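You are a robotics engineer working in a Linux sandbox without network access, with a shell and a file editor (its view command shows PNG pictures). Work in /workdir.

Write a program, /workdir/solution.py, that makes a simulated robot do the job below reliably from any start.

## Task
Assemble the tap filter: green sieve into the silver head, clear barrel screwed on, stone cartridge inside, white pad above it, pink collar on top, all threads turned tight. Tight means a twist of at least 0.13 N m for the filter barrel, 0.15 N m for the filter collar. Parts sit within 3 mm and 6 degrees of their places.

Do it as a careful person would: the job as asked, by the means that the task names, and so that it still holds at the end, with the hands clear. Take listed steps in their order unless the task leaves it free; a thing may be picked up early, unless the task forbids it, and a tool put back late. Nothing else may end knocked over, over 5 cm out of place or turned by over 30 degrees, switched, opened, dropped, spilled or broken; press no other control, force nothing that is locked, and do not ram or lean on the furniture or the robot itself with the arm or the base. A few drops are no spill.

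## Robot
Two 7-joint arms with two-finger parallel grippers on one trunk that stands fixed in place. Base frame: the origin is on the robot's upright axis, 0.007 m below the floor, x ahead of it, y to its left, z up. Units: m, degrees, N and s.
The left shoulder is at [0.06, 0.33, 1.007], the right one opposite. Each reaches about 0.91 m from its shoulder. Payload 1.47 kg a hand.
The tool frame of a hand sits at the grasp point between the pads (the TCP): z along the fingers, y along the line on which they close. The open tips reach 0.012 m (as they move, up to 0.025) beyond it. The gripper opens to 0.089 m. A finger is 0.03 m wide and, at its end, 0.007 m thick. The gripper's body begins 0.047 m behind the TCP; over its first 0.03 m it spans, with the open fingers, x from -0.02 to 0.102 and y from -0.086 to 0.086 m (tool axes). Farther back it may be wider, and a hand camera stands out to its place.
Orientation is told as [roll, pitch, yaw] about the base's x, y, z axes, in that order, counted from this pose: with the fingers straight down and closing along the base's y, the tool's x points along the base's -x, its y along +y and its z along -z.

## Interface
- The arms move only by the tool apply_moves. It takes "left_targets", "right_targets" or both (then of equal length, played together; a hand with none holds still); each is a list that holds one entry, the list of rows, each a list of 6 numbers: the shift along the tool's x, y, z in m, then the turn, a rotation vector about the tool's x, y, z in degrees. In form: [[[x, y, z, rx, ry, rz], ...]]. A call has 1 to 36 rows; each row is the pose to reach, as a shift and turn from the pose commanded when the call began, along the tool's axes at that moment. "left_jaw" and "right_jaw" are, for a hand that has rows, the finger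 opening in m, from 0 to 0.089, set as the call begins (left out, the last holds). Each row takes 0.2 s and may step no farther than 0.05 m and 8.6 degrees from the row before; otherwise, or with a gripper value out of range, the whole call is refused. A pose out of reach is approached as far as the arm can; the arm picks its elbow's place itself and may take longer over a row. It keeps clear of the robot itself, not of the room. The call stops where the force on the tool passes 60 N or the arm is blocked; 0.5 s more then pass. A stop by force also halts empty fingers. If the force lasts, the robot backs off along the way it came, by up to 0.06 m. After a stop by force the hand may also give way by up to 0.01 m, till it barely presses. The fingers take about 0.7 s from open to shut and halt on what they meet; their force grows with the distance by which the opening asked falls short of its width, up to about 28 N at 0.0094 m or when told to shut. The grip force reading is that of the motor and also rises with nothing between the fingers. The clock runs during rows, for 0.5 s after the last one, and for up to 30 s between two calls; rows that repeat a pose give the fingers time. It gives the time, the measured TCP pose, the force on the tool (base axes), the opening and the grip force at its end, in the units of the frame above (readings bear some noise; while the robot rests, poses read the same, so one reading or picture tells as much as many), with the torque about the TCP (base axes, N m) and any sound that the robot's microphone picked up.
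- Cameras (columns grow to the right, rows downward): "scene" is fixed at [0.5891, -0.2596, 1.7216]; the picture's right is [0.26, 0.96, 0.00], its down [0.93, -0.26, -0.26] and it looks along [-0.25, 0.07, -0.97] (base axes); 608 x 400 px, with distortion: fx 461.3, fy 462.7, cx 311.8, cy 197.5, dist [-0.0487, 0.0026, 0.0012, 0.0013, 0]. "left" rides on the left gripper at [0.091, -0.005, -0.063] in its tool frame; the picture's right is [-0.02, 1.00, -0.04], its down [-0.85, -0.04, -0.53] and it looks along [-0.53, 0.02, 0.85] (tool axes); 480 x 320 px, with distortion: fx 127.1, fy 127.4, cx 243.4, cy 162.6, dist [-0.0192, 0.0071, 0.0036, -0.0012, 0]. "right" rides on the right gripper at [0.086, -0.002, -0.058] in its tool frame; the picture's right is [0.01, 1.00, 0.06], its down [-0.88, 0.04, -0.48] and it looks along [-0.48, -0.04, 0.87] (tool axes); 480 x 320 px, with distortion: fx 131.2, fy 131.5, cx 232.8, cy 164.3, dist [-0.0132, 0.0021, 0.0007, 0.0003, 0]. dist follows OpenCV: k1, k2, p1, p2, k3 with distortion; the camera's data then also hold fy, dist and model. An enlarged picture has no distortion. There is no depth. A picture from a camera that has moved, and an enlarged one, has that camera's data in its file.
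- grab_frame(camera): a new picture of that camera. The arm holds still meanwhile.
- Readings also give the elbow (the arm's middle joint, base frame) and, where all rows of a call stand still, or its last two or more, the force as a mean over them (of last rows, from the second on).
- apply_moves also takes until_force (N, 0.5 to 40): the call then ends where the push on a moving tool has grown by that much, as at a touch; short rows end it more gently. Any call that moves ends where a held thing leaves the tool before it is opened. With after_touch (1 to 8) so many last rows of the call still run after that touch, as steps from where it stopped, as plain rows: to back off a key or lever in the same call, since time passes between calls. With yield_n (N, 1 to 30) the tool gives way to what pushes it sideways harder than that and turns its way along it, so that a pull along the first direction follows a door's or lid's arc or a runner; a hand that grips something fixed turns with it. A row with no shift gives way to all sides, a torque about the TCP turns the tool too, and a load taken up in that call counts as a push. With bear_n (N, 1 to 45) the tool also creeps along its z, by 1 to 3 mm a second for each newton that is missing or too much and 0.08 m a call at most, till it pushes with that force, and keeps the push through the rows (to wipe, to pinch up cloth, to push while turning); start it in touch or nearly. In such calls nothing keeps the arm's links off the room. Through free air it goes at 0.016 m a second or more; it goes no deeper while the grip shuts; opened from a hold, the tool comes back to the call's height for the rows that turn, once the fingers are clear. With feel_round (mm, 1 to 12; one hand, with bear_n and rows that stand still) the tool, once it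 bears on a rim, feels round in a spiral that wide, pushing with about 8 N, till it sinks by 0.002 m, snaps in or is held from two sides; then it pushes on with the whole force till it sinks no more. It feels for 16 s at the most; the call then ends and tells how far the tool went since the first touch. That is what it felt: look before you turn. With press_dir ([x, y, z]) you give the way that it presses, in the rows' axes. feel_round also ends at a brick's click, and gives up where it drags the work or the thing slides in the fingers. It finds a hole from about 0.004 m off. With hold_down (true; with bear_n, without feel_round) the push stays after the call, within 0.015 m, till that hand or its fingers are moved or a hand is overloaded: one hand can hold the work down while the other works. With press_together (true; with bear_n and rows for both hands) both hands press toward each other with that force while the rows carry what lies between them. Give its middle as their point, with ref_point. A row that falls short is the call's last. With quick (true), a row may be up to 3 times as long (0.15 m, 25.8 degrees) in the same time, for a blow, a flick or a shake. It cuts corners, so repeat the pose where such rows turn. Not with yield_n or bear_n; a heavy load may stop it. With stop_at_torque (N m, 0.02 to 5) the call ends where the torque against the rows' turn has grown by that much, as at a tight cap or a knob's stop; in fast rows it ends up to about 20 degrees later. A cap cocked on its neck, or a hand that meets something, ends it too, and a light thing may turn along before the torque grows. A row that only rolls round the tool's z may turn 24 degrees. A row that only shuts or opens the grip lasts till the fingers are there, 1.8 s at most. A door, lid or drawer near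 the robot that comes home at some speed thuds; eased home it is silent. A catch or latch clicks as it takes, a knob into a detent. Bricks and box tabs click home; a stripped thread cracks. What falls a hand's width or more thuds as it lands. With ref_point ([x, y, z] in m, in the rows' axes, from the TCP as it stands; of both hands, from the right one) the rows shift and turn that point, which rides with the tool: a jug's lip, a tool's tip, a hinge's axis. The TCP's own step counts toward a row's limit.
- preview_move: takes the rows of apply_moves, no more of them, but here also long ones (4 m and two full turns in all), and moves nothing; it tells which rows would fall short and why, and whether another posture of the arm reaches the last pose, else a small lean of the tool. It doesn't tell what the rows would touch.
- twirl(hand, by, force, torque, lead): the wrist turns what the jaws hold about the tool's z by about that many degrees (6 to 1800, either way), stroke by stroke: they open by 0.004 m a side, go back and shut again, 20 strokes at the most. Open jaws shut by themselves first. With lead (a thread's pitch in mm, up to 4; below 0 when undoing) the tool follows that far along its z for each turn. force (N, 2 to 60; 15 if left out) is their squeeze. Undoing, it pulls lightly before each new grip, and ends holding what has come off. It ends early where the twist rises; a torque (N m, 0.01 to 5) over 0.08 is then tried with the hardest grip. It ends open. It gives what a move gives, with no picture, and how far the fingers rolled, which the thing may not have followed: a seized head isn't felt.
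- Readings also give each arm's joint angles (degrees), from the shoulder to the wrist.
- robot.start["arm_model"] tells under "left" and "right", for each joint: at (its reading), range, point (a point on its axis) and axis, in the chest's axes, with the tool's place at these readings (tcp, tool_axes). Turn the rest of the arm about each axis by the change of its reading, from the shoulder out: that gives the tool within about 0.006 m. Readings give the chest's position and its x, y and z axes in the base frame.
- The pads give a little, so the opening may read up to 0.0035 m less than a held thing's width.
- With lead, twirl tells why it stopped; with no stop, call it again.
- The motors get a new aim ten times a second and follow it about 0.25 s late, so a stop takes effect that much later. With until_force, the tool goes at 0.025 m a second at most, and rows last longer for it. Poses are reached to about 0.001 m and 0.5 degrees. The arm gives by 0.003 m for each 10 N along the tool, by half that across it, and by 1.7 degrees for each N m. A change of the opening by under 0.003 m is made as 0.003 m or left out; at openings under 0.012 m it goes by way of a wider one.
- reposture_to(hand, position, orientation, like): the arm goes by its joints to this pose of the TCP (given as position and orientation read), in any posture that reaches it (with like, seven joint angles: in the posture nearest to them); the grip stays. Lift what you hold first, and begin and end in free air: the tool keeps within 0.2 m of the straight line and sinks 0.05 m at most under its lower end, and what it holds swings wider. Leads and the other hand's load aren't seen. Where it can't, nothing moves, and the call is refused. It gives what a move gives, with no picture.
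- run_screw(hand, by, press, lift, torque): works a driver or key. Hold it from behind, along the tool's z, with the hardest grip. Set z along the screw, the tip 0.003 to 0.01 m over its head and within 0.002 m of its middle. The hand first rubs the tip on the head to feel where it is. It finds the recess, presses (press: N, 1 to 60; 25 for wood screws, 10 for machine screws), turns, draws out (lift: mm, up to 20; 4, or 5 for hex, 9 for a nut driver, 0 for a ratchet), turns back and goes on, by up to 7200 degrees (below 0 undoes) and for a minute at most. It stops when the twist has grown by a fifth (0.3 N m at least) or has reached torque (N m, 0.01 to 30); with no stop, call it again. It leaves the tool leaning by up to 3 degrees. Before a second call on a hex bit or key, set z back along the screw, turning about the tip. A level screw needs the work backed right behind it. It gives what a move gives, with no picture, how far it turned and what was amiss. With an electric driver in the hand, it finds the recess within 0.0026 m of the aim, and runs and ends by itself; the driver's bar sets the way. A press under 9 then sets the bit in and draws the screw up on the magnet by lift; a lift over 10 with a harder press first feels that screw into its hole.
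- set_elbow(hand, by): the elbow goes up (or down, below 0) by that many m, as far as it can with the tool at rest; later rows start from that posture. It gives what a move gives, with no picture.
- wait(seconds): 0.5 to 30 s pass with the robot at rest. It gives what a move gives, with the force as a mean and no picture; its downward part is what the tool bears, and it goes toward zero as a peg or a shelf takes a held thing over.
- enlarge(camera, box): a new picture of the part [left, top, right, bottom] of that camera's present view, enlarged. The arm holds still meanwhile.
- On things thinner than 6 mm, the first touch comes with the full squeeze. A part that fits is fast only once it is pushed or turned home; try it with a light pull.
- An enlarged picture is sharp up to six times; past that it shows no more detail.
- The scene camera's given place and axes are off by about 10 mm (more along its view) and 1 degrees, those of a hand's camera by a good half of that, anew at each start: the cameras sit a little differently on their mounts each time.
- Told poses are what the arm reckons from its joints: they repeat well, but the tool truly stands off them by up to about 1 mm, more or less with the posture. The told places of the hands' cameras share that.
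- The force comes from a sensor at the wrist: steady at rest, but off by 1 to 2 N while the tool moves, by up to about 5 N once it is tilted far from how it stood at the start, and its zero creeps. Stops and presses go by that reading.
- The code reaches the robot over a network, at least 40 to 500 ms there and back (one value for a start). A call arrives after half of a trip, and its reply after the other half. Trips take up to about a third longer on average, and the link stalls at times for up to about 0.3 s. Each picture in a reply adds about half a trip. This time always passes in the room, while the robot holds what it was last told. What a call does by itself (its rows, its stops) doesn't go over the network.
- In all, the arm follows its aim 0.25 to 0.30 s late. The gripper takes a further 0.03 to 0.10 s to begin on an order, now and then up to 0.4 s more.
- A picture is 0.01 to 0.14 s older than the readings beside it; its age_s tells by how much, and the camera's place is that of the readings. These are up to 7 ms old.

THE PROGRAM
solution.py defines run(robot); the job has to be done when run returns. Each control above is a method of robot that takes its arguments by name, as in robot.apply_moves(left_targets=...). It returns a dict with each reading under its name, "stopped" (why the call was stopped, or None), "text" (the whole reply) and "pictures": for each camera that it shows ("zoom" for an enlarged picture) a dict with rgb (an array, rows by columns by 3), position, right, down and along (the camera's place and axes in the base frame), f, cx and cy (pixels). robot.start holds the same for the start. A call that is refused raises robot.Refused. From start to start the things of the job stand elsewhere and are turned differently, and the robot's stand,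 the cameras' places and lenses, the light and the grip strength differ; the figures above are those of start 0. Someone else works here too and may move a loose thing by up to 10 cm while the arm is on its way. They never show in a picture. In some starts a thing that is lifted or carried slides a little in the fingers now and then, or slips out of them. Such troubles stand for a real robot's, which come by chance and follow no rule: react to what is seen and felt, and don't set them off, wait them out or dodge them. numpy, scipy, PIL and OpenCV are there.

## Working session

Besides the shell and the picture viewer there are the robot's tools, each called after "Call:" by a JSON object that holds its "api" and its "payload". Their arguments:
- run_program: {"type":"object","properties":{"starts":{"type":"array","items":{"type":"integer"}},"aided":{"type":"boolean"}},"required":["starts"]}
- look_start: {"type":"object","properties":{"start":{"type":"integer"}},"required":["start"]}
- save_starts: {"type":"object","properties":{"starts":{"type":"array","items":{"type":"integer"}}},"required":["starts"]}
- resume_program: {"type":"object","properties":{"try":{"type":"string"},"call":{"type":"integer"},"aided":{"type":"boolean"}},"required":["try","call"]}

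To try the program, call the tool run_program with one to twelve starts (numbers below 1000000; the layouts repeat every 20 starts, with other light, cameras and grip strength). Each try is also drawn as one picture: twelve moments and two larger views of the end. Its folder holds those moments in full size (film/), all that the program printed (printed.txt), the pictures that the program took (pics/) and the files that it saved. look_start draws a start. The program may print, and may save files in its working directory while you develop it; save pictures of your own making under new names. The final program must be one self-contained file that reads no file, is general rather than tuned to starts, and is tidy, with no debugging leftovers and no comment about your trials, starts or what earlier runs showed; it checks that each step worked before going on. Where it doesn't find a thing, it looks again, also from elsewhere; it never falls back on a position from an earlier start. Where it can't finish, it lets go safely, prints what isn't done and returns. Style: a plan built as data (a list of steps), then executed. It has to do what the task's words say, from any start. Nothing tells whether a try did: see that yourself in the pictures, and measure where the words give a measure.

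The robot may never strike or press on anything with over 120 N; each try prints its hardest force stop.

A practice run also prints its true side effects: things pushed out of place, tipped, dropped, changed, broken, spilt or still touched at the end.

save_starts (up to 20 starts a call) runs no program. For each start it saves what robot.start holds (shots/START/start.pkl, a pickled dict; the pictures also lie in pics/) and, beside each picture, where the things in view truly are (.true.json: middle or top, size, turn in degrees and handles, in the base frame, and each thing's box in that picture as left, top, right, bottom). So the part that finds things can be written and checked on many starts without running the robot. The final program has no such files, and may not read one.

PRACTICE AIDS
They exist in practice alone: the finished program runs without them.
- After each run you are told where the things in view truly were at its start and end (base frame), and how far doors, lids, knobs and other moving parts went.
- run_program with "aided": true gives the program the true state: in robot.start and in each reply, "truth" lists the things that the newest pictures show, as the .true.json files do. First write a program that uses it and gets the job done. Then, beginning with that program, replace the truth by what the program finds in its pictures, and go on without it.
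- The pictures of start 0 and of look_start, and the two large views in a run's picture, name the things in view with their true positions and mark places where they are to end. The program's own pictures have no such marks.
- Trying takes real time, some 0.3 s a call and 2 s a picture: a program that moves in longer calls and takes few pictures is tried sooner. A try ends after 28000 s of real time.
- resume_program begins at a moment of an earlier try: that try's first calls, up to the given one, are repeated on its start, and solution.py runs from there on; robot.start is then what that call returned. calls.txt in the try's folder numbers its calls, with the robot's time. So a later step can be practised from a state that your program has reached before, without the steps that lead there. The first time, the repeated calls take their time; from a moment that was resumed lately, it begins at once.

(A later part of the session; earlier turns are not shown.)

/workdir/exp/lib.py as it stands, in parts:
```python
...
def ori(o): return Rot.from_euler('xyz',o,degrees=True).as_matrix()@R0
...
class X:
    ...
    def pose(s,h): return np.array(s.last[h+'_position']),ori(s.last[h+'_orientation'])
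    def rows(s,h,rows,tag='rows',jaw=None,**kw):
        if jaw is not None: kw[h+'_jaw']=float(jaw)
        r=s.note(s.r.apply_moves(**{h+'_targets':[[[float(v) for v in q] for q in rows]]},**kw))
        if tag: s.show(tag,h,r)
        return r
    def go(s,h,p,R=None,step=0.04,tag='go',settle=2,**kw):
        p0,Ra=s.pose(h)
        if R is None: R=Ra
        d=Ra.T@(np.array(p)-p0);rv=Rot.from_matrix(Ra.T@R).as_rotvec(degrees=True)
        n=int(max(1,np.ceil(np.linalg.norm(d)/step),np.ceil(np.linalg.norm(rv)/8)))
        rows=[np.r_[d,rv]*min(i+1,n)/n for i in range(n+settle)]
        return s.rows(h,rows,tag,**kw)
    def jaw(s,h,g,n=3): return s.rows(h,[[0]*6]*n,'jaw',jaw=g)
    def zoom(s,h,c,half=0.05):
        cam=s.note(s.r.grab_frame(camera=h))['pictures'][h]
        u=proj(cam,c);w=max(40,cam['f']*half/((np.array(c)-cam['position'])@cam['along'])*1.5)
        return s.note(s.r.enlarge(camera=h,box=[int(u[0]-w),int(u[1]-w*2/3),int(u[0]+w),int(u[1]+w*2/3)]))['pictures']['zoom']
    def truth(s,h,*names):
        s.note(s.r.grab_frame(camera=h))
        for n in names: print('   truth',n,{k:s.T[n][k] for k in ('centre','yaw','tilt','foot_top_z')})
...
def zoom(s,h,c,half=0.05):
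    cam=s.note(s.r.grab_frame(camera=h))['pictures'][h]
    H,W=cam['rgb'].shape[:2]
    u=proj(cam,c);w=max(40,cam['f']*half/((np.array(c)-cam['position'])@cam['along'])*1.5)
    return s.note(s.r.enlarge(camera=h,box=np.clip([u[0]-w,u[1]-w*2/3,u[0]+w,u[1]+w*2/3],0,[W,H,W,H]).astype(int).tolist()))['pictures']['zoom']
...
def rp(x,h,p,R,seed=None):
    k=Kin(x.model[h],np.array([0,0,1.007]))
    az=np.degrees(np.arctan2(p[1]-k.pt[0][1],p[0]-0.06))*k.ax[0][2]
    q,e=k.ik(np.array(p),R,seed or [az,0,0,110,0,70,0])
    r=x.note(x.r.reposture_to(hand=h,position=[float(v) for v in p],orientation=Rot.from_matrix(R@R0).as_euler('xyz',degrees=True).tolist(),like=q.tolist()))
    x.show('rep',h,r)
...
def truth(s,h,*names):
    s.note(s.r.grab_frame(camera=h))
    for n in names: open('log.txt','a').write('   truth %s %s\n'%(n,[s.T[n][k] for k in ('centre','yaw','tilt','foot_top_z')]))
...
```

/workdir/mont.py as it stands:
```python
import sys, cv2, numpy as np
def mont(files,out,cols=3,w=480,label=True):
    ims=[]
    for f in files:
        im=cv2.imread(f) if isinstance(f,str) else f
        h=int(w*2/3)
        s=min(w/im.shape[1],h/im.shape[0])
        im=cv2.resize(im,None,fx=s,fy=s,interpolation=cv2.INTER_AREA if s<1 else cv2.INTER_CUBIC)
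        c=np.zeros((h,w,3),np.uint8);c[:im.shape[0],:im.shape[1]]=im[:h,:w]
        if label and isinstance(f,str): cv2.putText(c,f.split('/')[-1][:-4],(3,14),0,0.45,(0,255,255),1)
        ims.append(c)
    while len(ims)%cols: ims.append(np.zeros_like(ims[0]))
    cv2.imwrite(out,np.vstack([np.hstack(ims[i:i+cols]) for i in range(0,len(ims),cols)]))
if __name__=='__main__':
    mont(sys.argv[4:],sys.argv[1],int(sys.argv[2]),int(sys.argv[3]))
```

```bash
cd /workdir && d=$(ls -d runs/* | tail -1); cut -c1-330 $d/log.txt;  tail -1 $d/calls.txt
```

```text
jaw l 145.2 [0.5033, -0.0574, 0.8625] [-1.0, -59.7, -79.0] F [-0.3, -0.1, 0.4] M [0.07, -0.02, 0.04] gap 0.0601 0.1 q [27, 21, 4, 122, 102, 41, 43]  
go l 146.6 [0.503, -0.0576, 0.8576] [-1.0, -59.7, -79.0] F [-0.5, 0.2, 0.5] M [0.07, -0.03, 0.07] gap 0.0601 0.0 q [27, 21, 4, 122, 103, 41, 42]  
rows r 148.9 [0.5063, -0.0742, 0.9274] [0.1, 0.0, 174.5] F [-0.6, 0.4, -0.6] M [-0.07, -0.1, 0.0] gap 0.0445 27.9 q [33, 11, -3, 111, 1, 59, 35]  
jaw l 150.6 [0.5029, -0.0577, 0.8577] [-1.0, -59.7, -79.0] F [-0.9, 0.3, 0.3] M [0.03, -0.04, 0.09] gap 0.0456 27.7 q [27, 21, 4, 122, 103, 41, 42]  
rows r 154.0 [0.5063, -0.0741, 0.9267] [-0.1, -0.1, 44.9] F [-1.6, 0.2, -1.0] M [-0.11, -0.24, -0.01] gap 0.0445 27.8 q [42, 11, -12, 111, 3, 58, 163]  
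jaw l 155.7 [0.5031, -0.0577, 0.8577] [-1.5, -59.7, -78.5] F [-0.3, -0.1, 0.3] M [0.07, -0.02, 0.04] gap 0.0597 0.2 q [27, 21, 4, 122, 102, 41, 43]  
rows r 159.5 [0.5065, -0.0739, 0.9273] [0.0, 0.1, -165.3] F [-0.5, 0.1, -0.9] M [-0.02, -0.08, 0.0] gap 0.0445 28.5 q [29, 11, 1, 111, 0, 59, 15]  
jaw l 161.0 [0.5031, -0.0576, 0.8578] [-1.5, -59.7, -78.5] F [-0.4, 0.2, 0.6] M [0.07, -0.02, 0.06] gap 0.0456 27.7 q [27, 21, 4, 122, 102, 41, 43]  
   truth head [[0.505, -0.073, 0.867], -145.0, 0, [0.855, 0.879]]
   truth barrel [[0.505, -0.073, 0.897], 101.0, 0, [0.871, 0.923]]
109 186.2 s grab_frame
```

```bash
cd /workdir && cat > exp/e9.py <<'EOF'
def run(robot):
    x=X(robot);x.model=robot.start['arm_model'];h='right'
    z0=0.756
    x.rows(h,[[0,0,0,0,0,-2]])
    x.jaw('left',0.07);p,S=x.pose('left');x.go('left',p-0.1*S[:,2],S);x.go('left',[0.40,0.30,1.05],ori([0,0,-90]))
    R=ori([0,0,180]);p=x.pose(h)[0]
    x.go(h,[p[0],p[1],z0+0.08],R,step=0.02);x.go(h,[p[0],p[1],z0+0.065],R,step=0.001,until_force=3);x.jaw(h,0.07)
    x.go(h,[p[0],p[1],z0+0.14],R);x.truth('scene','head');x.zoom(h,x.c('head')+[0,0,0.04])
    def pick(n,dz,yaw=180,jaw=0):
        c=x.c(n);R=ori([0,0,yaw])
        x.go(h,[c[0],c[1],z0+0.14],R,jaw=0.07)
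        x.go(h,[c[0],c[1],z0+dz+0.04],R)
        x.truth(h,n);c=x.c(n)
        x.go(h,[c[0],c[1],z0+dz+0.04],R)
        x.go(h,[c[0],c[1],z0+dz],R);x.go(h,[c[0],c[1],z0+dz],R)
        x.zoom(h,c)
        x.jaw(h,jaw)
        x.zoom(h,c)
        x.go(h,[c[0],c[1],z0+0.14],R,step=0.02)
        x.truth(h,n,'head')
        return x.c(n)-x.pose(h)[0]
    def over(off,dz,R):
        c=x.c('head')-off
        x.go(h,[c[0],c[1],z0+0.14],R,step=0.02)
        x.go(h,[c[0],c[1],z0+dz],R,step=0.02);x.go(h,[c[0],c[1],z0+dz],R)
        x.zoom(h,x.c('head')+[0,0,0.055])
        return c
    R=ori([0,0,90])
    off=pick('cartridge',0.046,90);c=over(off,0.12,R)
    x.go(h,[c[0],c[1],z0+0.088],R,step=0.001,until_force=3);x.zoom(h,x.c('head')+[0,0,0.055]);x.truth(h,'cartridge')
    x.go(h,x.pose(h)[0]+[0,0,0.0015],R);x.jaw(h,0.05);x.go(h,[c[0],c[1],z0+0.14],R);x.truth(h,'cartridge','head');x.zoom(h,x.c('head')+[0,0,0.055])
    off=pick('pad',0.029,90,0.035);c=over(off,0.103,R);x.truth(h,'pad')
    x.go(h,[c[0],c[1],z0+0.088],R,step=0.001,until_force=3);x.zoom(h,x.c('head')+[0,0,0.055]);x.truth(h,'pad')
    x.go(h,x.pose(h)[0]+[0,0,0.001],R);x.jaw(h,0.05);x.go(h,[c[0],c[1],z0+0.14],R);x.truth(h,'pad','head');x.zoom(h,x.c('head')+[0,0,0.055])
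EOF
cat exp/lib.py exp/e9.py > solution.py
```

```text
(no output)
```

Call:
{"api": "resume_program", "payload": {"try": "016_start10", "call": 109, "aided": true}}

```text
start 10: the program ran to its end; ended at 270 s after 68 calls; force stops 0; side effects: none; picture: runs/017_start10/film.png
truly, at the start (base frame, m): filter head middle [0.503, -0.077, 0.768], turned 68.0 degrees; filter sieve middle [0.475, -0.338, 0.766], turned -8.0 degrees; stone cartridge middle [0.472, -0.216, 0.772], turned -42.0 degrees; filter pad middle [0.335, -0.409, 0.761], turned 69.0 degrees; filter barrel middle [0.427, -0.037, 0.782], turned -16.0 degrees; filter collar middle [0.543, -0.258, 0.768], turned -50.0 degrees; measuring jug middle [0.662, -0.283, 0.828], turned -145.0 degrees; kitchen scale tare button middle [0.594, 0.066, 0.775], slid to -0.0 (shut 0.0, open 0.002); dial middle [0.704, -0.122, 0.803], turned to 0.0 degrees (shut 0.0, open 355.0); kitchen timer middle [0.704, -0.122, 0.773], turned -122.0 degrees; kitchen scale middle [0.66, 0.144, 0.765], turned -73.0 degrees; rice cooker heat dial middle [0.764, -0.392, 0.807], turned to 210.0 degrees (shut 210.0, open 0.0)
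truly, at the end (base frame, m): filter head middle [0.506, -0.073, 0.768], turned -64.0 degrees; stone cartridge middle [0.506, -0.074, 0.796], turned -41.0 degrees; filter pad middle [0.505, -0.074, 0.817], turned 78.0 degrees; filter barrel middle [0.506, -0.073, 0.798], turned -178.0 degrees; filter collar middle [0.543, -0.258, 0.768], turned -50.0 degrees; kitchen scale tare button middle [0.594, 0.066, 0.775], slid to -0.0 (shut 0.0, open 0.002); dial middle [0.704, -0.122, 0.803], turned to 0.0 degrees (shut 0.0, open 355.0); kitchen timer middle [0.704, -0.122, 0.773], turned -122.0 degrees; measuring jug middle [0.662, -0.283, 0.828], turned -145.0 degrees; kitchen scale middle [0.66, 0.144, 0.765], turned -73.0 degrees; rice cooker heat dial middle [0.764, -0.392, 0.807], turned to 210.0 degrees (shut 210.0, open 0.0)
truly, parts that move: kitchen scale tare button slides from 0 (shut) to 2 (open) mm: -0 at the start, -0 to -0 on the way, -0 at the end; dial turns from 0 (shut) to 355 (open) degrees: 0 at the start, 0 to 0 on the way, 0 at the end; rice cooker heat dial turns from 210 (shut) to 0 (open) degrees: 210 at the start, 210 to 210 on the way, 210 at the end
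```

```bash
cd /workdir && d=$(ls -d runs/* | tail -1); cut -c1-150 $d/log.txt | tail -42;  tail -1 $d/calls.txt; python3 mont.py tmp/a.png 4 480 $d/pics/*zoom.png
```

```text
   truth head [[0.506, -0.074, 0.768], -64.0, 0, [0.756, 0.78]]
go r 207.5 [0.4719, -0.2157, 0.8952] [-0.1, -0.2, 90.3] F [-0.5, 0.5, -0.5] M [-0.08, -0.09, 0.0] gap 0.0694 0.0 q [25, -3, -10, 133, 0, 50, 106]  
go r 209.2 [0.4722, -0.2168, 0.8422] [0.1, -0.1, 89.8] F [-0.7, 0.3, 0.1] M [-0.04, -0.12, 0.01] gap 0.0694 0.0 q [25, 3, -10, 136, 1, 41, 105]  
   truth cartridge [[0.472, -0.216, 0.772], -42.0, 0, [0.756, 0.788]]
go r 210.8 [0.4716, -0.2152, 0.8425] [0.1, -0.1, 89.8] F [-0.3, 0.4, -0.3] M [-0.06, -0.06, 0.0] gap 0.0694 0.1 q [25, 3, -9, 136, 1, 41, 105]  
go r 212.3 [0.4722, -0.2169, 0.8015] [-0.2, 0.2, 90.3] F [-0.5, 0.5, -0.1] M [-0.07, -0.09, 0.0] gap 0.0694 0.1 q [25, 9, -9, 138, 2, 34, 104]  
go r 213.7 [0.472, -0.2152, 0.8019] [0.3, 0.0, 89.8] F [-0.5, 0.6, -0.5] M [-0.09, -0.09, 0.01] gap 0.0694 0.0 q [25, 9, -9, 137, 3, 34, 104]  
jaw r 215.9 [0.4721, -0.2153, 0.8019] [0.3, 0.0, 89.8] F [-0.4, 0.6, -0.3] M [-0.09, -0.07, 0.0] gap 0.0378 27.5 q [25, 9, -9, 137, 3, 34, 104]  
go r 218.6 [0.4716, -0.2166, 0.896] [0.0, -0.1, 89.8] F [0.0, -0.3, -0.7] M [0.04, -0.01, -0.01] gap 0.0378 28.1 q [24, -3, -9, 133, 0, 50, 106]  
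   truth cartridge [[0.471, -0.217, 0.866], -42.0, 0, [0.85, 0.882]]
   truth head [[0.506, -0.074, 0.768], -64.0, 0, [0.756, 0.78]]
go r 221.6 [0.5053, -0.0734, 0.8951] [-0.4, 0.0, 90.2] F [-0.2, -0.1, -0.5] M [0.01, -0.05, 0.01] gap 0.0378 28.2 q [32, 12, -2, 114, 0, 53, 120]  
go r 222.9 [0.5075, -0.0738, 0.877] [0.2, 0.3, 90.2] F [-0.5, 0.6, -0.4] M [-0.1, -0.09, 0.0] gap 0.0378 28.3 q [31, 15, -2, 114, 0, 52, 119]  
go r 224.2 [0.5065, -0.0737, 0.8759] [0.1, -0.2, 89.7] F [-0.3, 0.7, -0.9] M [-0.11, -0.05, 0.0] gap 0.0378 27.9 q [31, 14, -2, 115, 1, 51, 120]  
go r 231.7 [0.507, -0.0732, 0.8481] [0.0, -0.2, 90.2] F [-0.1, -0.2, -0.1] M [0.03, -0.06, 0.01] gap 0.0378 28.2 q [31, 17, -2, 116, 1, 47, 119] stopp
   truth cartridge [[0.507, -0.074, 0.818], -42.0, 0, [0.802, 0.834]]
go r 233.8 [0.5063, -0.0729, 0.8499] [0.0, 0.0, 90.0] F [0.0, 0.7, -1.1] M [-0.1, 0.0, 0.01] gap 0.0378 27.4 q [32, 17, -2, 116, 1, 47, 120]  
jaw r 235.4 [0.5065, -0.0733, 0.8498] [-0.1, 0.0, 90.0] F [-0.1, 0.6, -0.4] M [-0.09, -0.02, 0.0] gap 0.0499 0.0 q [32, 17, -2, 116, 0, 47, 120]  
go r 236.9 [0.5062, -0.0732, 0.8962] [-0.1, 0.0, 90.0] F [-0.1, 0.1, -0.3] M [-0.02, -0.01, 0.0] gap 0.0499 0.1 q [32, 13, -2, 113, 0, 54, 120]  
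   truth cartridge [[0.506, -0.075, 0.796], -41.0, 0, [0.78, 0.812]]
   truth head [[0.506, -0.074, 0.768], -64.0, 0, [0.756, 0.78]]
go r 240.9 [0.3347, -0.409, 0.8973] [-0.1, 0.1, 90.0] F [-0.4, 0.1, -0.4] M [-0.03, -0.06, 0.0] gap 0.0698 0.1 q [8, -35, -24, 158, -16, 56, 87]  
go r 242.4 [0.3343, -0.4087, 0.8251] [0.1, 0.2, 89.9] F [0.1, 0.2, -0.2] M [-0.03, 0.01, 0.01] gap 0.0698 0.1 q [8, -23, -27, 164, -17, 38, 86]  
   truth pad [[0.335, -0.409, 0.761], 69.0, 0, [0.756, 0.766]]
go r 244.0 [0.335, -0.409, 0.8249] [0.1, 0.2, 89.9] F [0.0, 0.6, 0.0] M [-0.1, 0.0, 0.01] gap 0.0698 0.1 q [8, -23, -27, 164, -17, 38, 86]  
go r 245.3 [0.3359, -0.4089, 0.7846] [-0.2, -0.3, 90.0] F [-0.1, 0.5, -0.3] M [-0.08, -0.02, 0.01] gap 0.0698 0.1 q [10, -14, -29, 166, -14, 27, 84]  
go r 246.7 [0.3342, -0.4095, 0.7852] [0.0, 0.2, 90.0] F [-0.1, 0.4, -0.3] M [-0.06, -0.02, 0.01] gap 0.0698 0.1 q [9, -14, -29, 166, -15, 27, 84]  
jaw r 248.8 [0.3342, -0.4095, 0.7853] [0.0, 0.2, 90.0] F [-0.5, 0.5, -0.3] M [-0.08, -0.08, 0.01] gap 0.0351 0.5 q [9, -14, -29, 166, -15, 27, 84] sto
go r 251.7 [0.3349, -0.4086, 0.896] [0.0, 0.2, 90.0] F [0.2, 0.1, -0.2] M [-0.01, 0.03, 0.0] gap 0.0351 0.6 q [6, -34, -22, 158, -15, 55, 86]  
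   truth pad [[0.335, -0.408, 0.88], 74.0, 13, [0.869, 0.891]]
   truth head [[0.506, -0.074, 0.768], -64.0, 0, [0.756, 0.78]]
go r 256.9 [0.5064, -0.0753, 0.8971] [0.0, -0.2, 90.0] F [0.0, 0.3, -0.7] M [-0.06, 0.0, 0.01] gap 0.0351 0.3 q [28, 12, 1, 113, 0, 54, 120]  
go r 258.4 [0.5063, -0.0743, 0.86] [0.0, -0.2, 90.0] F [-0.6, 0.2, -0.3] M [-0.03, -0.1, 0.0] gap 0.0351 1.0 q [28, 16, 1, 116, 0, 48, 120]  
go r 259.8 [0.5058, -0.0748, 0.8585] [0.1, 0.2, 90.0] F [-0.4, -0.2, -0.6] M [0.02, -0.06, 0.01] gap 0.0351 0.5 q [29, 16, 1, 116, -1, 49, 120]  
   truth pad [[0.505, -0.074, 0.843], 74.0, 13, [0.832, 0.854]]
go r 264.1 [0.5064, -0.0744, 0.8483] [0.1, 0.2, 90.0] F [0.3, -0.2, 0.1] M [0.01, 0.03, 0.01] gap 0.0351 0.6 q [29, 17, 1, 116, -1, 47, 120] stopped i
   truth pad [[0.506, -0.074, 0.832], 74.0, 13, [0.822, 0.843]]
go r 266.2 [0.5059, -0.075, 0.8496] [-0.1, -0.2, 90.0] F [-0.3, 0.0, -0.3] M [0.0, -0.05, 0.01] gap 0.0351 0.5 q [28, 16, 1, 116, 0, 47, 120]  
jaw r 267.7 [0.5059, -0.075, 0.8496] [-0.1, -0.2, 90.0] F [-0.3, -0.1, -0.2] M [0.02, -0.05, 0.01] gap 0.0499 0.1 q [28, 16, 1, 116, 0, 47, 120]  
go r 269.2 [0.5061, -0.0746, 0.8957] [-0.1, -0.2, 90.0] F [-0.1, 0.2, -0.7] M [-0.04, -0.03, 0.01] gap 0.0499 0.0 q [28, 12, 1, 114, 0, 54, 120]  
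   truth pad [[0.505, -0.074, 0.817], 78.0, 0, [0.812, 0.822]]
   truth head [[0.506, -0.073, 0.768], -64.0, 0, [0.756, 0.78]]
177 270.0 s enlarge
```

View /workdir/tmp/a.png

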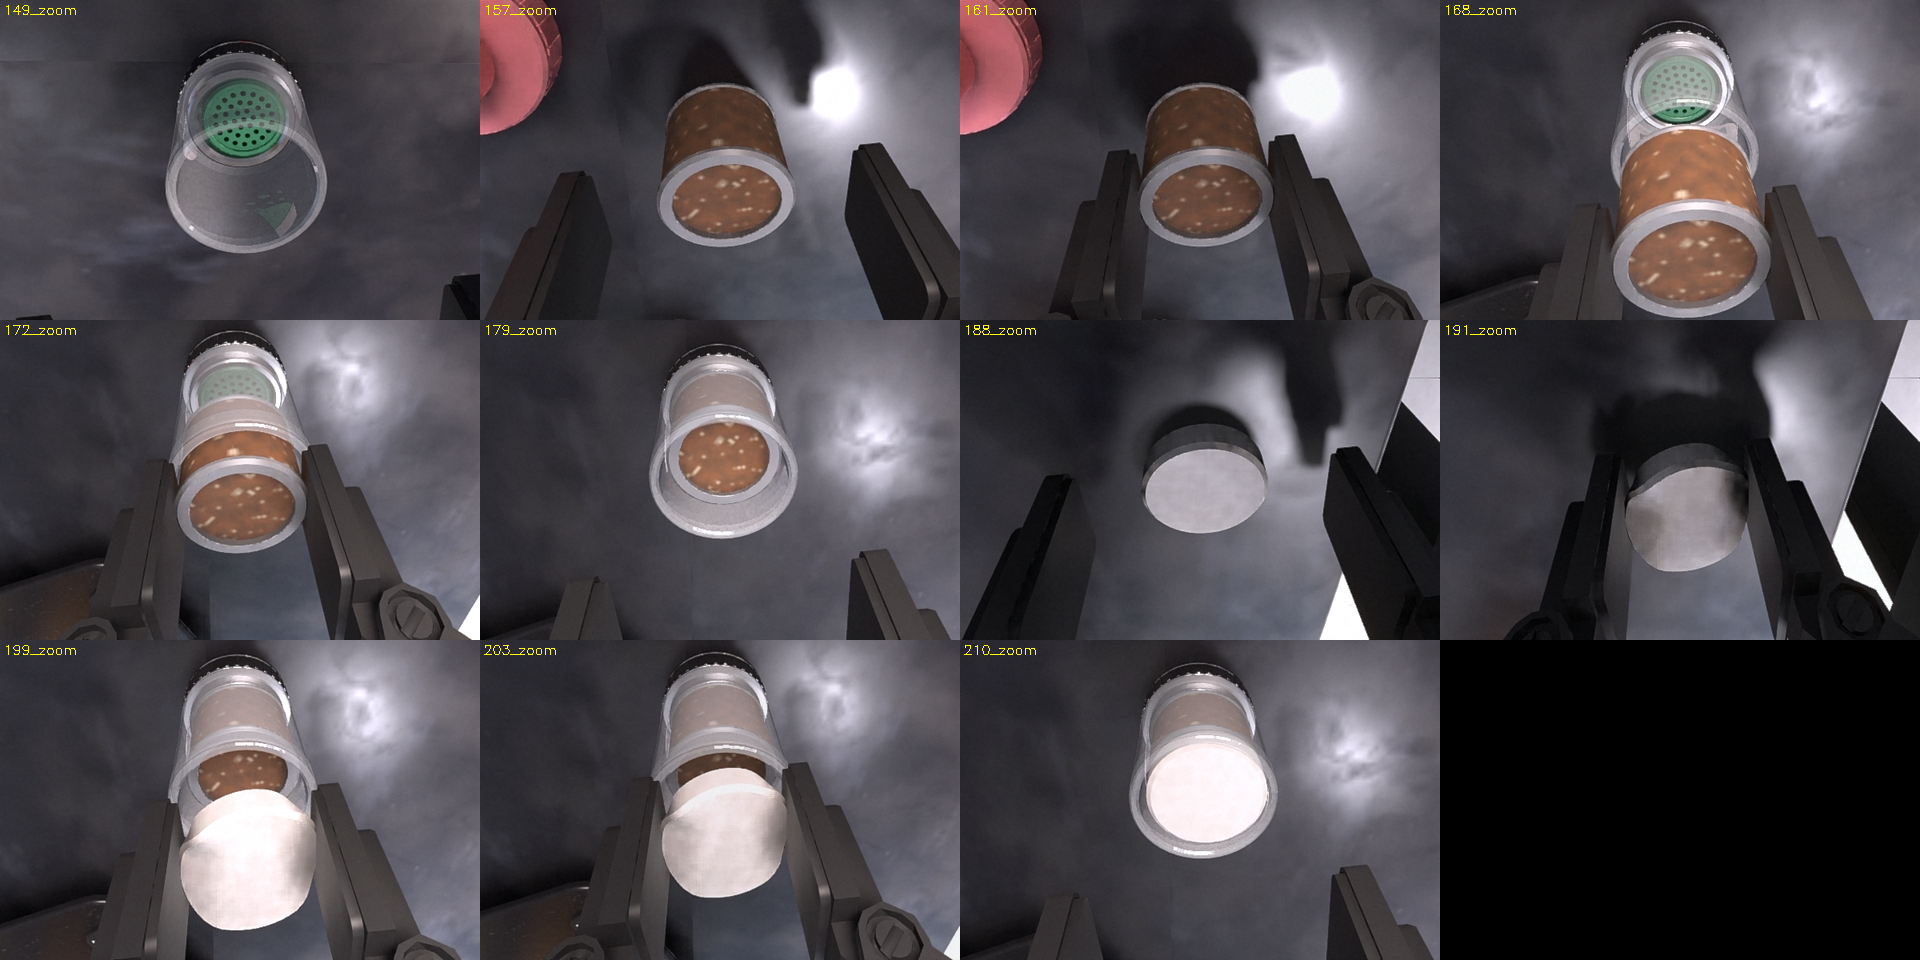

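```bash
cd /workdir && grep -n "248.8" runs/017_start10/log.txt | cut -c140-; grep -n "24[0-8]\.[0-9] s" runs/017_start10/calls.txt | tr '\n' ';'
cat > exp/e10.py <<'EOF'
def run(robot):
    x=X(robot);x.model=robot.start['arm_model'];h='right'
    z0=0.756;R=ori([0,0,90])
    for dz,seq in ((0.029,(0.044,0.040,0.0365)),(0.0265,(0.044,0.040,0.0365)),(0.0265,(0.042,0.038,0.034)),(0.029,(0.042,0.038,0.034)),(0.0255,(0.042,0.035)),(0.0255,(0.042,0.031)),(0.031,(0.042,0.038,0.034))):
        x.jaw(h,0.055)
        x.truth(h,'pad');c=x.c('pad')
        x.go(h,[c[0],c[1],z0+dz],R);x.go(h,[c[0],c[1],z0+dz],R)
        out=[]
        for g in seq:
            r=x.jaw(h,g);x.truth(h,'pad');out.append((r['right_finger_gap'],r['right_gripper_force'],x.T['pad']['tilt'],x.T['pad']['foot_top_z'],(r['stopped'] or '')[:50]))
        x.zoom(h,c)
        r=x.go(h,[c[0],c[1],z0+dz+0.02],R,step=0.01);x.truth(h,'pad')
        print(dz,out,'lifted',x.T['pad']['tilt'],x.T['pad']['foot_top_z'],r['stopped'])
        x.zoom(h,c+[0,0,0.02])
        x.go(h,[c[0],c[1],z0+dz+0.001],R,step=0.01)
EOF
cat exp/lib.py exp/e10.py > solution.py
```

```text
5, 27, 84] stopped in row 3 (right hand): the held thing left the tool; the commanded pose is now the measured one ['stopped in row 3 (right hand): the held thing left the tool; the commanded pose is now the measured one']
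149:149 240.9 s apply_moves;150:150 242.4 s apply_moves;151:151 242.6 s grab_frame;152:152 244.0 s apply_moves;153:153 245.3 s apply_moves;154:154 246.7 s apply_moves;155:155 246.8 s grab_frame;156:156 247.1 s enlarge;157:157 248.8 s apply_moves;
```

Call:
{"api": "resume_program", "payload": {"try": "017_start10", "call": 154, "aided": true}}

```text
start 10: the program ran to its end; ended at 350 s after 115 calls; force stops 0; side effects: tf pad is still touched; picture: runs/018_start10/film.png
truly, at the start (base frame, m): filter head middle [0.503, -0.077, 0.768], turned 68.0 degrees; filter sieve middle [0.475, -0.338, 0.766], turned -8.0 degrees; stone cartridge middle [0.472, -0.216, 0.772], turned -42.0 degrees; filter pad middle [0.335, -0.409, 0.761], turned 69.0 degrees; filter barrel middle [0.427, -0.037, 0.782], turned -16.0 degrees; filter collar middle [0.543, -0.258, 0.768], turned -50.0 degrees; measuring jug middle [0.662, -0.283, 0.828], turned -145.0 degrees; kitchen scale tare button middle [0.594, 0.066, 0.775], slid to -0.0 (shut 0.0, open 0.002); dial middle [0.704, -0.122, 0.803], turned to 0.0 degrees (shut 0.0, open 355.0); kitchen timer middle [0.704, -0.122, 0.773], turned -122.0 degrees; kitchen scale middle [0.66, 0.144, 0.765], turned -73.0 degrees; rice cooker heat dial middle [0.764, -0.392, 0.807], turned to 210.0 degrees (shut 210.0, open 0.0)
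truly, at the end (base frame, m): filter head middle [0.506, -0.074, 0.768], turned -64.0 degrees; stone cartridge middle [0.506, -0.075, 0.796], turned -41.0 degrees; filter pad middle [0.334, -0.407, 0.761], turned 77.0 degrees; filter barrel middle [0.506, -0.074, 0.798], turned -178.0 degrees; filter collar middle [0.543, -0.258, 0.768], turned -50.0 degrees; measuring jug middle [0.662, -0.283, 0.828], turned -145.0 degrees; kitchen scale tare button middle [0.594, 0.066, 0.775], slid to -0.0 (shut 0.0, open 0.002); kitchen scale middle [0.66, 0.144, 0.765], turned -73.0 degrees; rice cooker heat dial middle [0.764, -0.392, 0.807], turned to 210.0 degrees (shut 210.0, open 0.0)
truly, parts that move: kitchen scale tare button slides from 0 (shut) to 2 (open) mm: -0 at the start, -0 to -0 on the way, -0 at the end; dial turns from 0 (shut) to 355 (open) degrees: 0 at the start, 0 to 0 on the way, 0 at the end; rice cooker heat dial turns from 210 (shut) to 0 (open) degrees: 210 at the start, 210 to 210 on the way, 210 at the end
0.029 [(0.0441, 0.1, 0, [0.756, 0.766], ''), (0.0402, 0.1, 0, [0.756, 0.766], ''), (0.0367, 0.9, 6, [0.758, 0.775], '')] lifted 6 [0.777, 0.794] None
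0.0265 [(0.0437, 0.1, 0, [0.756, 0.766], ''), (0.0398, 0.1, 0, [0.756, 0.766], ''), (0.0371, 0.7, 1, [0.755, 0.77], '')] lifted 1 [0.775, 0.789] None
0.0265 [(0.0421, 0.1, 0, [0.756, 0.766], ''), (0.0378, 0.0, 0, [0.756, 0.766], ''), (0.0343, 0.2, 4, [0.757, 0.777], '')] lifted 4 [0.779, 0.798] None
0.029 [(0.0425, 0.1, 0, [0.756, 0.766], ''), (0.0382, 0.1, 0, [0.756, 0.766], ''), (0.0339, 0.7, 10, [0.759, 0.78], '')] lifted 10 [0.78, 0.801] None
0.0255 [(0.0421, 0.1, 0, [0.756, 0.766], ''), (0.0351, 0.8, 1, [0.756, 0.773], '')] lifted 2 [0.777, 0.795] None
0.0255 [(0.0425, 0.1, 0, [0.756, 0.766], ''), (0.0273, 1.3, 27, [0.766, 0.794], '')] lifted 27 [0.787, 0.814] None
0.031 [(0.0421, 0.1, 0, [0.756, 0.766], ''), (0.0378, 0.1, 0, [0.756, 0.766], ''), (0.0304, 4.7, 0, [0.756, 0.766], 'stopped in row 2 (right hand): the held thing left')] lifted 0 [0.756, 0.766] None
```

```bash
cd /workdir && d=$(ls -d runs/* | tail -1); python3 mont.py tmp/a.png 6 320 $d/pics/*zoom.png
```

```text
(no output)
```

View /workdir/tmp/a.png

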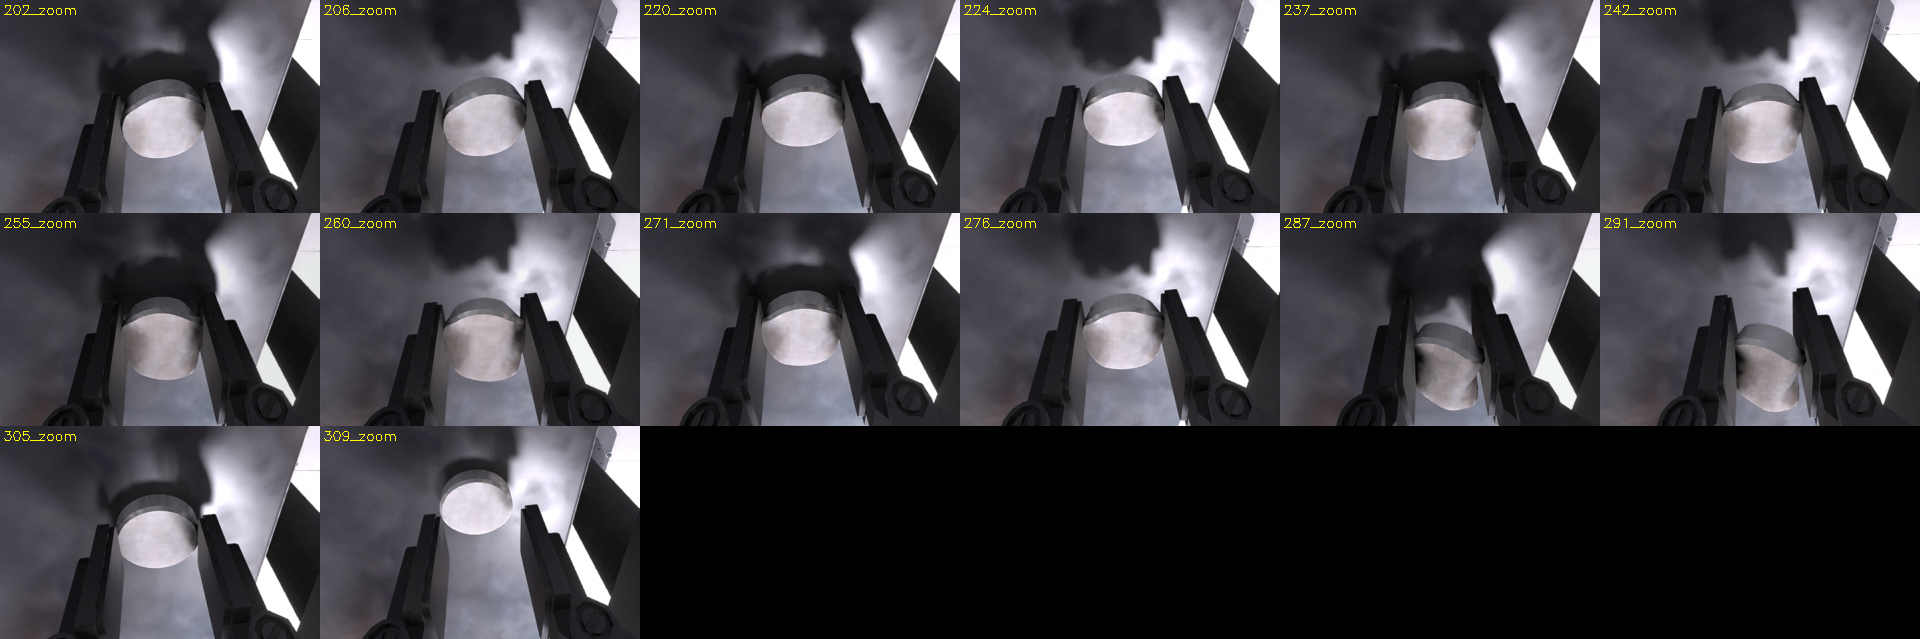

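```bash
cd /workdir && cat > exp/e11.py <<'EOF'
def side(a,e):
    a,e=np.radians([a,e])
    z=np.array([np.cos(e)*np.cos(a),np.cos(e)*np.sin(a),-np.sin(e)]);xx=np.array([-np.sin(e)*np.cos(a),-np.sin(e)*np.sin(a),-np.cos(e)])
    return np.c_[xx,np.cross(z,xx),z]
def run(robot):
    x=X(robot);x.model=robot.start['arm_model'];h='right'
    z0=0.756;R=ori([0,0,100]);n='collar';dz=0.026
    x.truth('scene','head');x.truth(h,n)
    c=x.c(n)
    x.go(h,x.pose(h)[0]+[0,0,0.05],R,jaw=0.075)
    x.go(h,[c[0],c[1],z0+0.19],R)
    x.go(h,[c[0],c[1],z0+dz+0.04],R)
    x.truth(h,n);c=x.c(n)
    x.go(h,[c[0],c[1],z0+dz],R);x.go(h,[c[0],c[1],z0+dz],R);x.zoom(h,c);x.jaw(h,0)
    x.go(h,[c[0],c[1],z0+0.14],R,step=0.02);x.truth(h,n,'head');off=x.c(n)-x.pose(h)[0];c=x.c('head')-off
    x.go(h,[c[0],c[1],z0+0.14],R,step=0.02)
    x.rows(h,[[0,0,0,0,0,-20*k] for k in range(1,12)]);R=ori([0,0,320])
    x.truth(h,n,'head');off=x.c(n)-x.pose(h)[0];c=x.c('head')-off
    x.go(h,[c[0],c[1],z0+0.1],R,step=0.02);x.go(h,[c[0],c[1],z0+0.1],R);x.zoom(h,x.c('head')+[0,0,0.055])
    x.go(h,[c[0],c[1],z0+0.08],R,step=0.001,until_force=3);x.truth(h,n,'head');x.zoom(h,x.c('head')+[0,0,0.055])
    for i in range(5):
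        r=x.rows(h,[[0,0,0,0,0,10*k] for k in range(1,25)],'turn',bear_n=8,stop_at_torque=0.08)
        x.truth(h,n,'head')
        if r['stopped']: break
        x.jaw(h,0.062)
        x.rows(h,[[0,0,-0.003,0,0,0],[0,0,-0.005,0,0,0]]+[[0,0,-0.005,0,0,-20*k] for k in range(1,13)],'back')
        x.jaw(h,0)
    x.zoom(h,x.c('head')+[0,0,0.055])
EOF
cat exp/lib.py exp/e11.py > solution.py
```

```text
(no output)
```

Call:
{"api": "resume_program", "payload": {"try": "017_start10", "call": 177, "aided": true}}

```text
start 10: the program ran to its end; ended at 365 s after 51 calls; force stops 0; side effects: tf collar is still touched; picture: runs/019_start10/film.png
truly, at the start (base frame, m): filter head middle [0.503, -0.077, 0.768], turned 68.0 degrees; filter sieve middle [0.475, -0.338, 0.766], turned -8.0 degrees; stone cartridge middle [0.472, -0.216, 0.772], turned -42.0 degrees; filter pad middle [0.335, -0.409, 0.761], turned 69.0 degrees; filter barrel middle [0.427, -0.037, 0.782], turned -16.0 degrees; filter collar middle [0.543, -0.258, 0.768], turned -50.0 degrees; measuring jug middle [0.662, -0.283, 0.828], turned -145.0 degrees; kitchen scale tare button middle [0.594, 0.066, 0.775], slid to -0.0 (shut 0.0, open 0.002); dial middle [0.704, -0.122, 0.803], turned to 0.0 degrees (shut 0.0, open 355.0); kitchen timer middle [0.704, -0.122, 0.773], turned -122.0 degrees; kitchen scale middle [0.66, 0.144, 0.765], turned -73.0 degrees; rice cooker heat dial middle [0.764, -0.392, 0.807], turned to 210.0 degrees (shut 210.0, open 0.0)
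truly, at the end (base frame, m): filter head middle [0.507, -0.074, 0.768], turned -178.0 degrees; stone cartridge middle [0.507, -0.075, 0.796], turned -156.0 degrees; filter pad middle [0.506, -0.075, 0.817], turned -38.0 degrees; filter barrel middle [0.507, -0.074, 0.798], turned 68.0 degrees; filter collar middle [0.507, -0.074, 0.827], turned 50.0 degrees; kitchen scale tare button middle [0.594, 0.066, 0.775], slid to -0.0 (shut 0.0, open 0.002); dial middle [0.704, -0.122, 0.803], turned to 0.0 degrees (shut 0.0, open 355.0); kitchen timer middle [0.704, -0.122, 0.773], turned -122.0 degrees; measuring jug middle [0.675, -0.287, 0.828], turned -148.0 degrees; kitchen scale middle [0.66, 0.144, 0.765], turned -73.0 degrees; top drawer middle [0.529, 0.148, 0.625], slid to 0.0 (shut 0.0, open 0.38); rice cooker heat dial middle [0.764, -0.392, 0.807], turned to 210.0 degrees (shut 210.0, open 0.0); middle drawer middle [0.496, 0.15, 0.478], slid to 0.0329 (shut 0.0, open 0.38)
truly, parts that move: kitchen scale tare button slides from 0 (shut) to 2 (open) mm: -0 at the start, -0 to -0 on the way, -0 at the end; dial turns from 0 (shut) to 355 (open) degrees: 0 at the start, 0 to 0 on the way, 0 at the end; rice cooker heat dial turns from 210 (shut) to 0 (open) degrees: 210 at the start, 210 to 210 on the way, 210 at the end; food cupboard door turns from 0 (shut) to 88 (open) degrees: 0 at the start, 0 to 0 on the way, 0 at the end; top drawer slides from 0 (shut) to 380 (open) mm: 0 at the start, 0 to 0 on the way, 0 at the end; middle drawer slides from 0 (shut) to 380 (open) mm: 32.9 at the start, 32.9 to 32.9 on the way, 32.9 at the end
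```

```bash
cd /workdir && d=$(ls -d runs/* | tail -1); cut -c1-190 $d/log.txt | tail -36;  tail -1 $d/calls.txt; python3 mont.py tmp/a.png 4 480 $d/pics/*zoom.png
```

```text
   truth head [[0.506, -0.073, 0.768], -64.0, 0, [0.756, 0.78]]
go r 291.9 [0.5069, -0.0729, 0.8556] [-0.2, -0.1, -39.8] F [-0.3, 0.1, -0.9] M [-0.02, -0.05, 0.0] gap 0.0507 28.5 q [7, 18, 25, 115, -10, 49, -103]  
go r 293.3 [0.5075, -0.0743, 0.8556] [0.3, 0.1, -40.3] F [-0.3, 0.1, -0.5] M [-0.01, -0.05, 0.01] gap 0.0507 28.0 q [6, 18, 25, 116, -10, 48, -103]  
go r 297.1 [0.5069, -0.0737, 0.8465] [0.2, 0.1, -39.8] F [-0.2, -0.3, -0.3] M [0.03, -0.03, 0.01] gap 0.0507 28.4 q [7, 19, 24, 116, -10, 47, -103] stopped in row 13 (right hand): the force 
   truth collar [[0.506, -0.073, 0.833], 170.0, 0, [0.821, 0.846]]
   truth head [[0.507, -0.073, 0.768], -64.0, 0, [0.756, 0.78]]
turn r 303.8 [0.5095, -0.072, 0.8452] [-0.3, -0.1, 80.1] F [0.6, 0.0, 7.8] M [-0.16, -0.03, 0.03] gap 0.0507 28.4 q [38, 18, -9, 116, 4, 46, 127]  
   truth collar [[0.509, -0.073, 0.832], -70.0, 0, [0.819, 0.845]]
   truth head [[0.509, -0.072, 0.768], -72.0, 0, [0.756, 0.78]]
jaw r 306.1 [0.5094, -0.072, 0.8453] [-0.3, -0.1, 80.1] F [-0.1, 0.0, -0.7] M [0.01, -0.03, 0.01] gap 0.0624 0.0 q [38, 18, -9, 116, 4, 46, 127]  
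back r 309.6 [0.5069, -0.0737, 0.8441] [0.0, -0.1, -39.7] F [-0.3, -0.3, -0.5] M [0.04, -0.05, 0.01] gap 0.0624 0.0 q [6, 19, 25, 116, -11, 47, -103]  
jaw r 311.1 [0.5068, -0.0739, 0.8441] [0.0, -0.1, -39.9] F [-0.1, 0.3, -0.2] M [-0.06, -0.01, 0.01] gap 0.0507 28.1 q [6, 19, 25, 116, -11, 47, -103]  
turn r 317.1 [0.5092, -0.0727, 0.8427] [0.0, -0.1, 80.1] F [-1.3, -1.2, 8.9] M [-0.07, 0.07, 0.02] gap 0.0507 28.0 q [38, 18, -9, 116, 4, 46, 127]  
   truth collar [[0.509, -0.072, 0.831], 50.0, 0, [0.818, 0.843]]
   truth head [[0.509, -0.072, 0.768], -79.0, 0, [0.756, 0.78]]
jaw r 319.3 [0.5087, -0.0729, 0.8428] [-0.2, -0.2, 80.0] F [0.1, -0.2, -0.7] M [0.04, 0.01, 0.01] gap 0.0624 0.0 q [38, 18, -9, 116, 4, 46, 127]  
back r 322.8 [0.5072, -0.0738, 0.8425] [0.1, 0.0, -39.5] F [0.1, 0.1, -1.0] M [-0.02, -0.01, 0.01] gap 0.0624 0.1 q [6, 19, 26, 116, -11, 47, -103]  
jaw r 324.4 [0.5074, -0.0742, 0.8426] [0.1, 0.0, -39.7] F [-0.2, 0.2, -0.8] M [-0.04, -0.02, 0.01] gap 0.0507 28.3 q [6, 19, 26, 116, -11, 47, -103]  
turn r 329.9 [0.509, -0.0727, 0.8413] [-0.2, -0.2, 80.2] F [1.0, 0.2, 6.7] M [-0.05, 0.06, 0.02] gap 0.0507 27.7 q [38, 18, -9, 116, 4, 46, 127]  
   truth collar [[0.509, -0.073, 0.829], 170.0, 0, [0.817, 0.842]]
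   truth head [[0.509, -0.073, 0.768], -86.0, 0, [0.756, 0.78]]
jaw r 332.1 [0.5086, -0.0728, 0.8414] [-0.1, -0.2, 80.1] F [-0.3, -0.3, -0.5] M [0.05, -0.05, 0.01] gap 0.0624 0.1 q [38, 18, -9, 116, 4, 46, 127]  
back r 335.7 [0.5075, -0.0741, 0.8406] [0.0, 0.1, -39.7] F [-0.7, 0.1, -0.7] M [-0.02, -0.11, 0.0] gap 0.0624 0.2 q [5, 20, 26, 116, -12, 47, -102]  
jaw r 337.2 [0.5073, -0.0739, 0.8407] [0.0, 0.1, -39.8] F [-0.3, 0.2, -0.9] M [-0.04, -0.06, 0.0] gap 0.0507 28.0 q [5, 20, 26, 116, -12, 47, -102]  
turn r 343.3 [0.5089, -0.0726, 0.8393] [-0.1, -0.2, 80.0] F [0.3, 0.6, 7.8] M [-0.09, 0.07, 0.03] gap 0.0507 28.1 q [38, 18, -9, 116, 4, 46, 127]  
   truth collar [[0.509, -0.072, 0.828], -70.0, 0, [0.815, 0.841]]
   truth head [[0.509, -0.072, 0.768], -93.0, 0, [0.756, 0.78]]
jaw r 345.6 [0.5085, -0.0726, 0.8394] [0.0, -0.1, 79.9] F [-0.2, 0.2, -0.4] M [-0.02, -0.03, 0.01] gap 0.0624 0.0 q [38, 18, -9, 116, 4, 46, 127]  
back r 349.1 [0.5073, -0.0742, 0.8378] [-0.1, -0.1, -39.9] F [-0.7, -0.1, -0.6] M [0.01, -0.12, 0.01] gap 0.0624 0.0 q [5, 20, 26, 116, -12, 46, -102]  
jaw r 350.6 [0.5073, -0.0741, 0.838] [-0.1, -0.1, -40.1] F [-0.5, -0.2, -0.4] M [0.01, -0.06, 0.01] gap 0.0507 27.9 q [5, 20, 26, 116, -12, 46, -102]  
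turn r 357.4 [0.5089, -0.0726, 0.8372] [-0.1, -0.2, 80.1] F [0.7, -0.1, 7.8] M [-0.05, 0.05, 0.05] gap 0.0507 27.8 q [38, 19, -9, 116, 4, 45, 127]  
   truth collar [[0.509, -0.072, 0.827], 50.0, 0, [0.815, 0.84]]
   truth head [[0.509, -0.072, 0.768], -178.0, 0, [0.756, 0.78]]
jaw r 359.6 [0.5085, -0.0727, 0.8373] [-0.1, -0.2, 80.0] F [0.3, -0.1, -0.3] M [0.02, 0.04, 0.01] gap 0.0624 0.1 q [38, 18, -9, 116, 4, 45, 127]  
back r 363.1 [0.5067, -0.0735, 0.8351] [0.0, 0.0, -39.7] F [0.0, -0.3, -0.6] M [0.05, 0.01, 0.01] gap 0.0624 0.0 q [5, 20, 26, 116, -12, 46, -102]  
jaw r 364.6 [0.5069, -0.0739, 0.8363] [0.0, 0.0, -39.9] F [0.1, -0.1, -0.3] M [0.0, 0.02, 0.01] gap 0.0507 28.0 q [5, 20, 26, 116, -12, 46, -102]  
228 365.1 s enlarge
```

View /workdir/tmp/a.png

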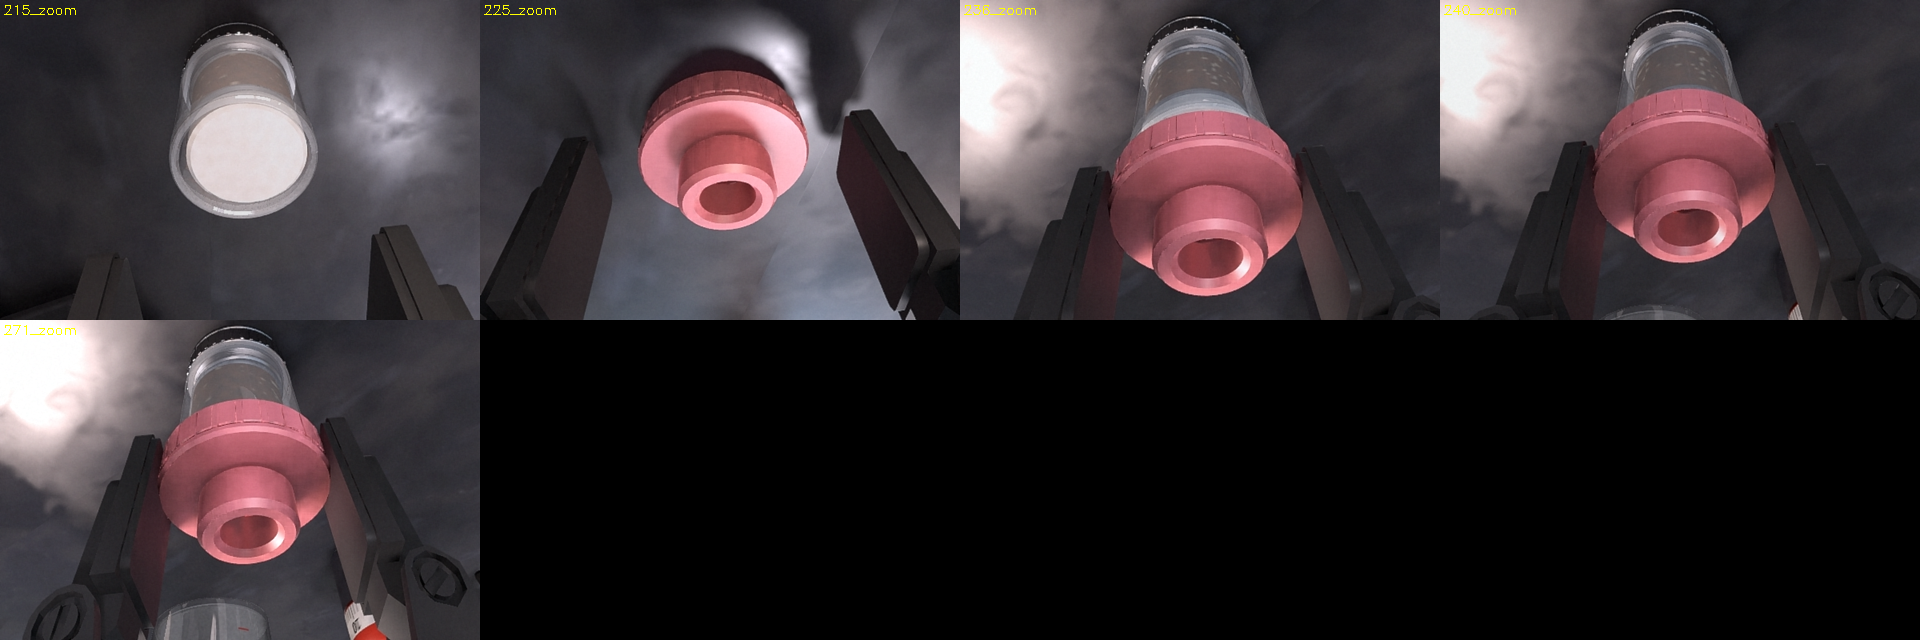

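```bash
cd /workdir && cat > exp/e12.py <<'EOF'
def run(robot):
    x=X(robot);x.model=robot.start['arm_model'];h='right'
    x.go('left',[0.38,0.25,1.08])
    x.go('right',[0.34,-0.26,1.09])
    rp(x,'left',[0.40,0.30,1.05],ori([0,0,-90]))
    P=np.array([0.45,-0.1,1.0]);R=ori([0,0,180])
    rp(x,'right',P,R)
    rng=np.random.default_rng(0);log=[]
    def mv(p,R2,n,settle,tag,**kw):
        nonlocal P,R
        d=R.T@(p-P);rv=Rot.from_matrix(R.T@R2).as_rotvec(degrees=True);n=max(n,int(np.linalg.norm(rv)/8)+1)
        r=x.rows(h,[np.r_[d,rv]*min(i+1,n)/n for i in range(n+settle)],None,**kw);P=p.copy();R=R2
        pm,Rm=x.pose(h)
        log.append([tag]+((pm-P)*1000).round(2).tolist()+Rot.from_matrix(Rm@R.T).as_rotvec(degrees=True).round(2).tolist())
        return pm-P
    for i in range(14):
        t=np.array([rng.uniform(.42,.55),rng.uniform(-.15,0),0.95]);R2=ori([0,0,rng.uniform(120,280)])
        mv(t+[0,0,0.03],R2,5,0,'a')
        e=mv(t,R2,3,0,'b')
        e=mv(t,R2,1,0,'c')
        e=mv(t-[0,0,0.01],R2,4,0,'d')
        e2=mv(t-[0,0,0.02]-e*[1,1,0],R2,4,0,'e');log.append(['e_abs']+((e2-e*[1,1,0])*1000).round(2).tolist()+[0,0,0])
        e3=mv(t-[0,0,0.03]-e*[1,1,0],R2,10,0,'f',until_force=5);log.append(['f_abs']+((e3-e*[1,1,0])*1000).round(2).tolist()+[0,0,0])
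    json.dump(log,open('err.json','w'))
    for p,tilt in (([0.45,-0.2,1.1],40),([0.45,-0.2,0.92],50),([0.42,-0.33,0.88],30),([0.42,-0.33,1.1],30),([0.42,-0.33,1.0],30),([0.42,-0.28,0.84],10),([0.42,-0.28,1.25],40)):
        x.go(h,p,Rot.from_euler('x',-tilt,degrees=True).as_matrix()@ori([0,0,90]));robot.grab_frame(camera=h)
EOF
cat exp/lib.py exp/e12.py > solution.py
```

```text
(no output)
```

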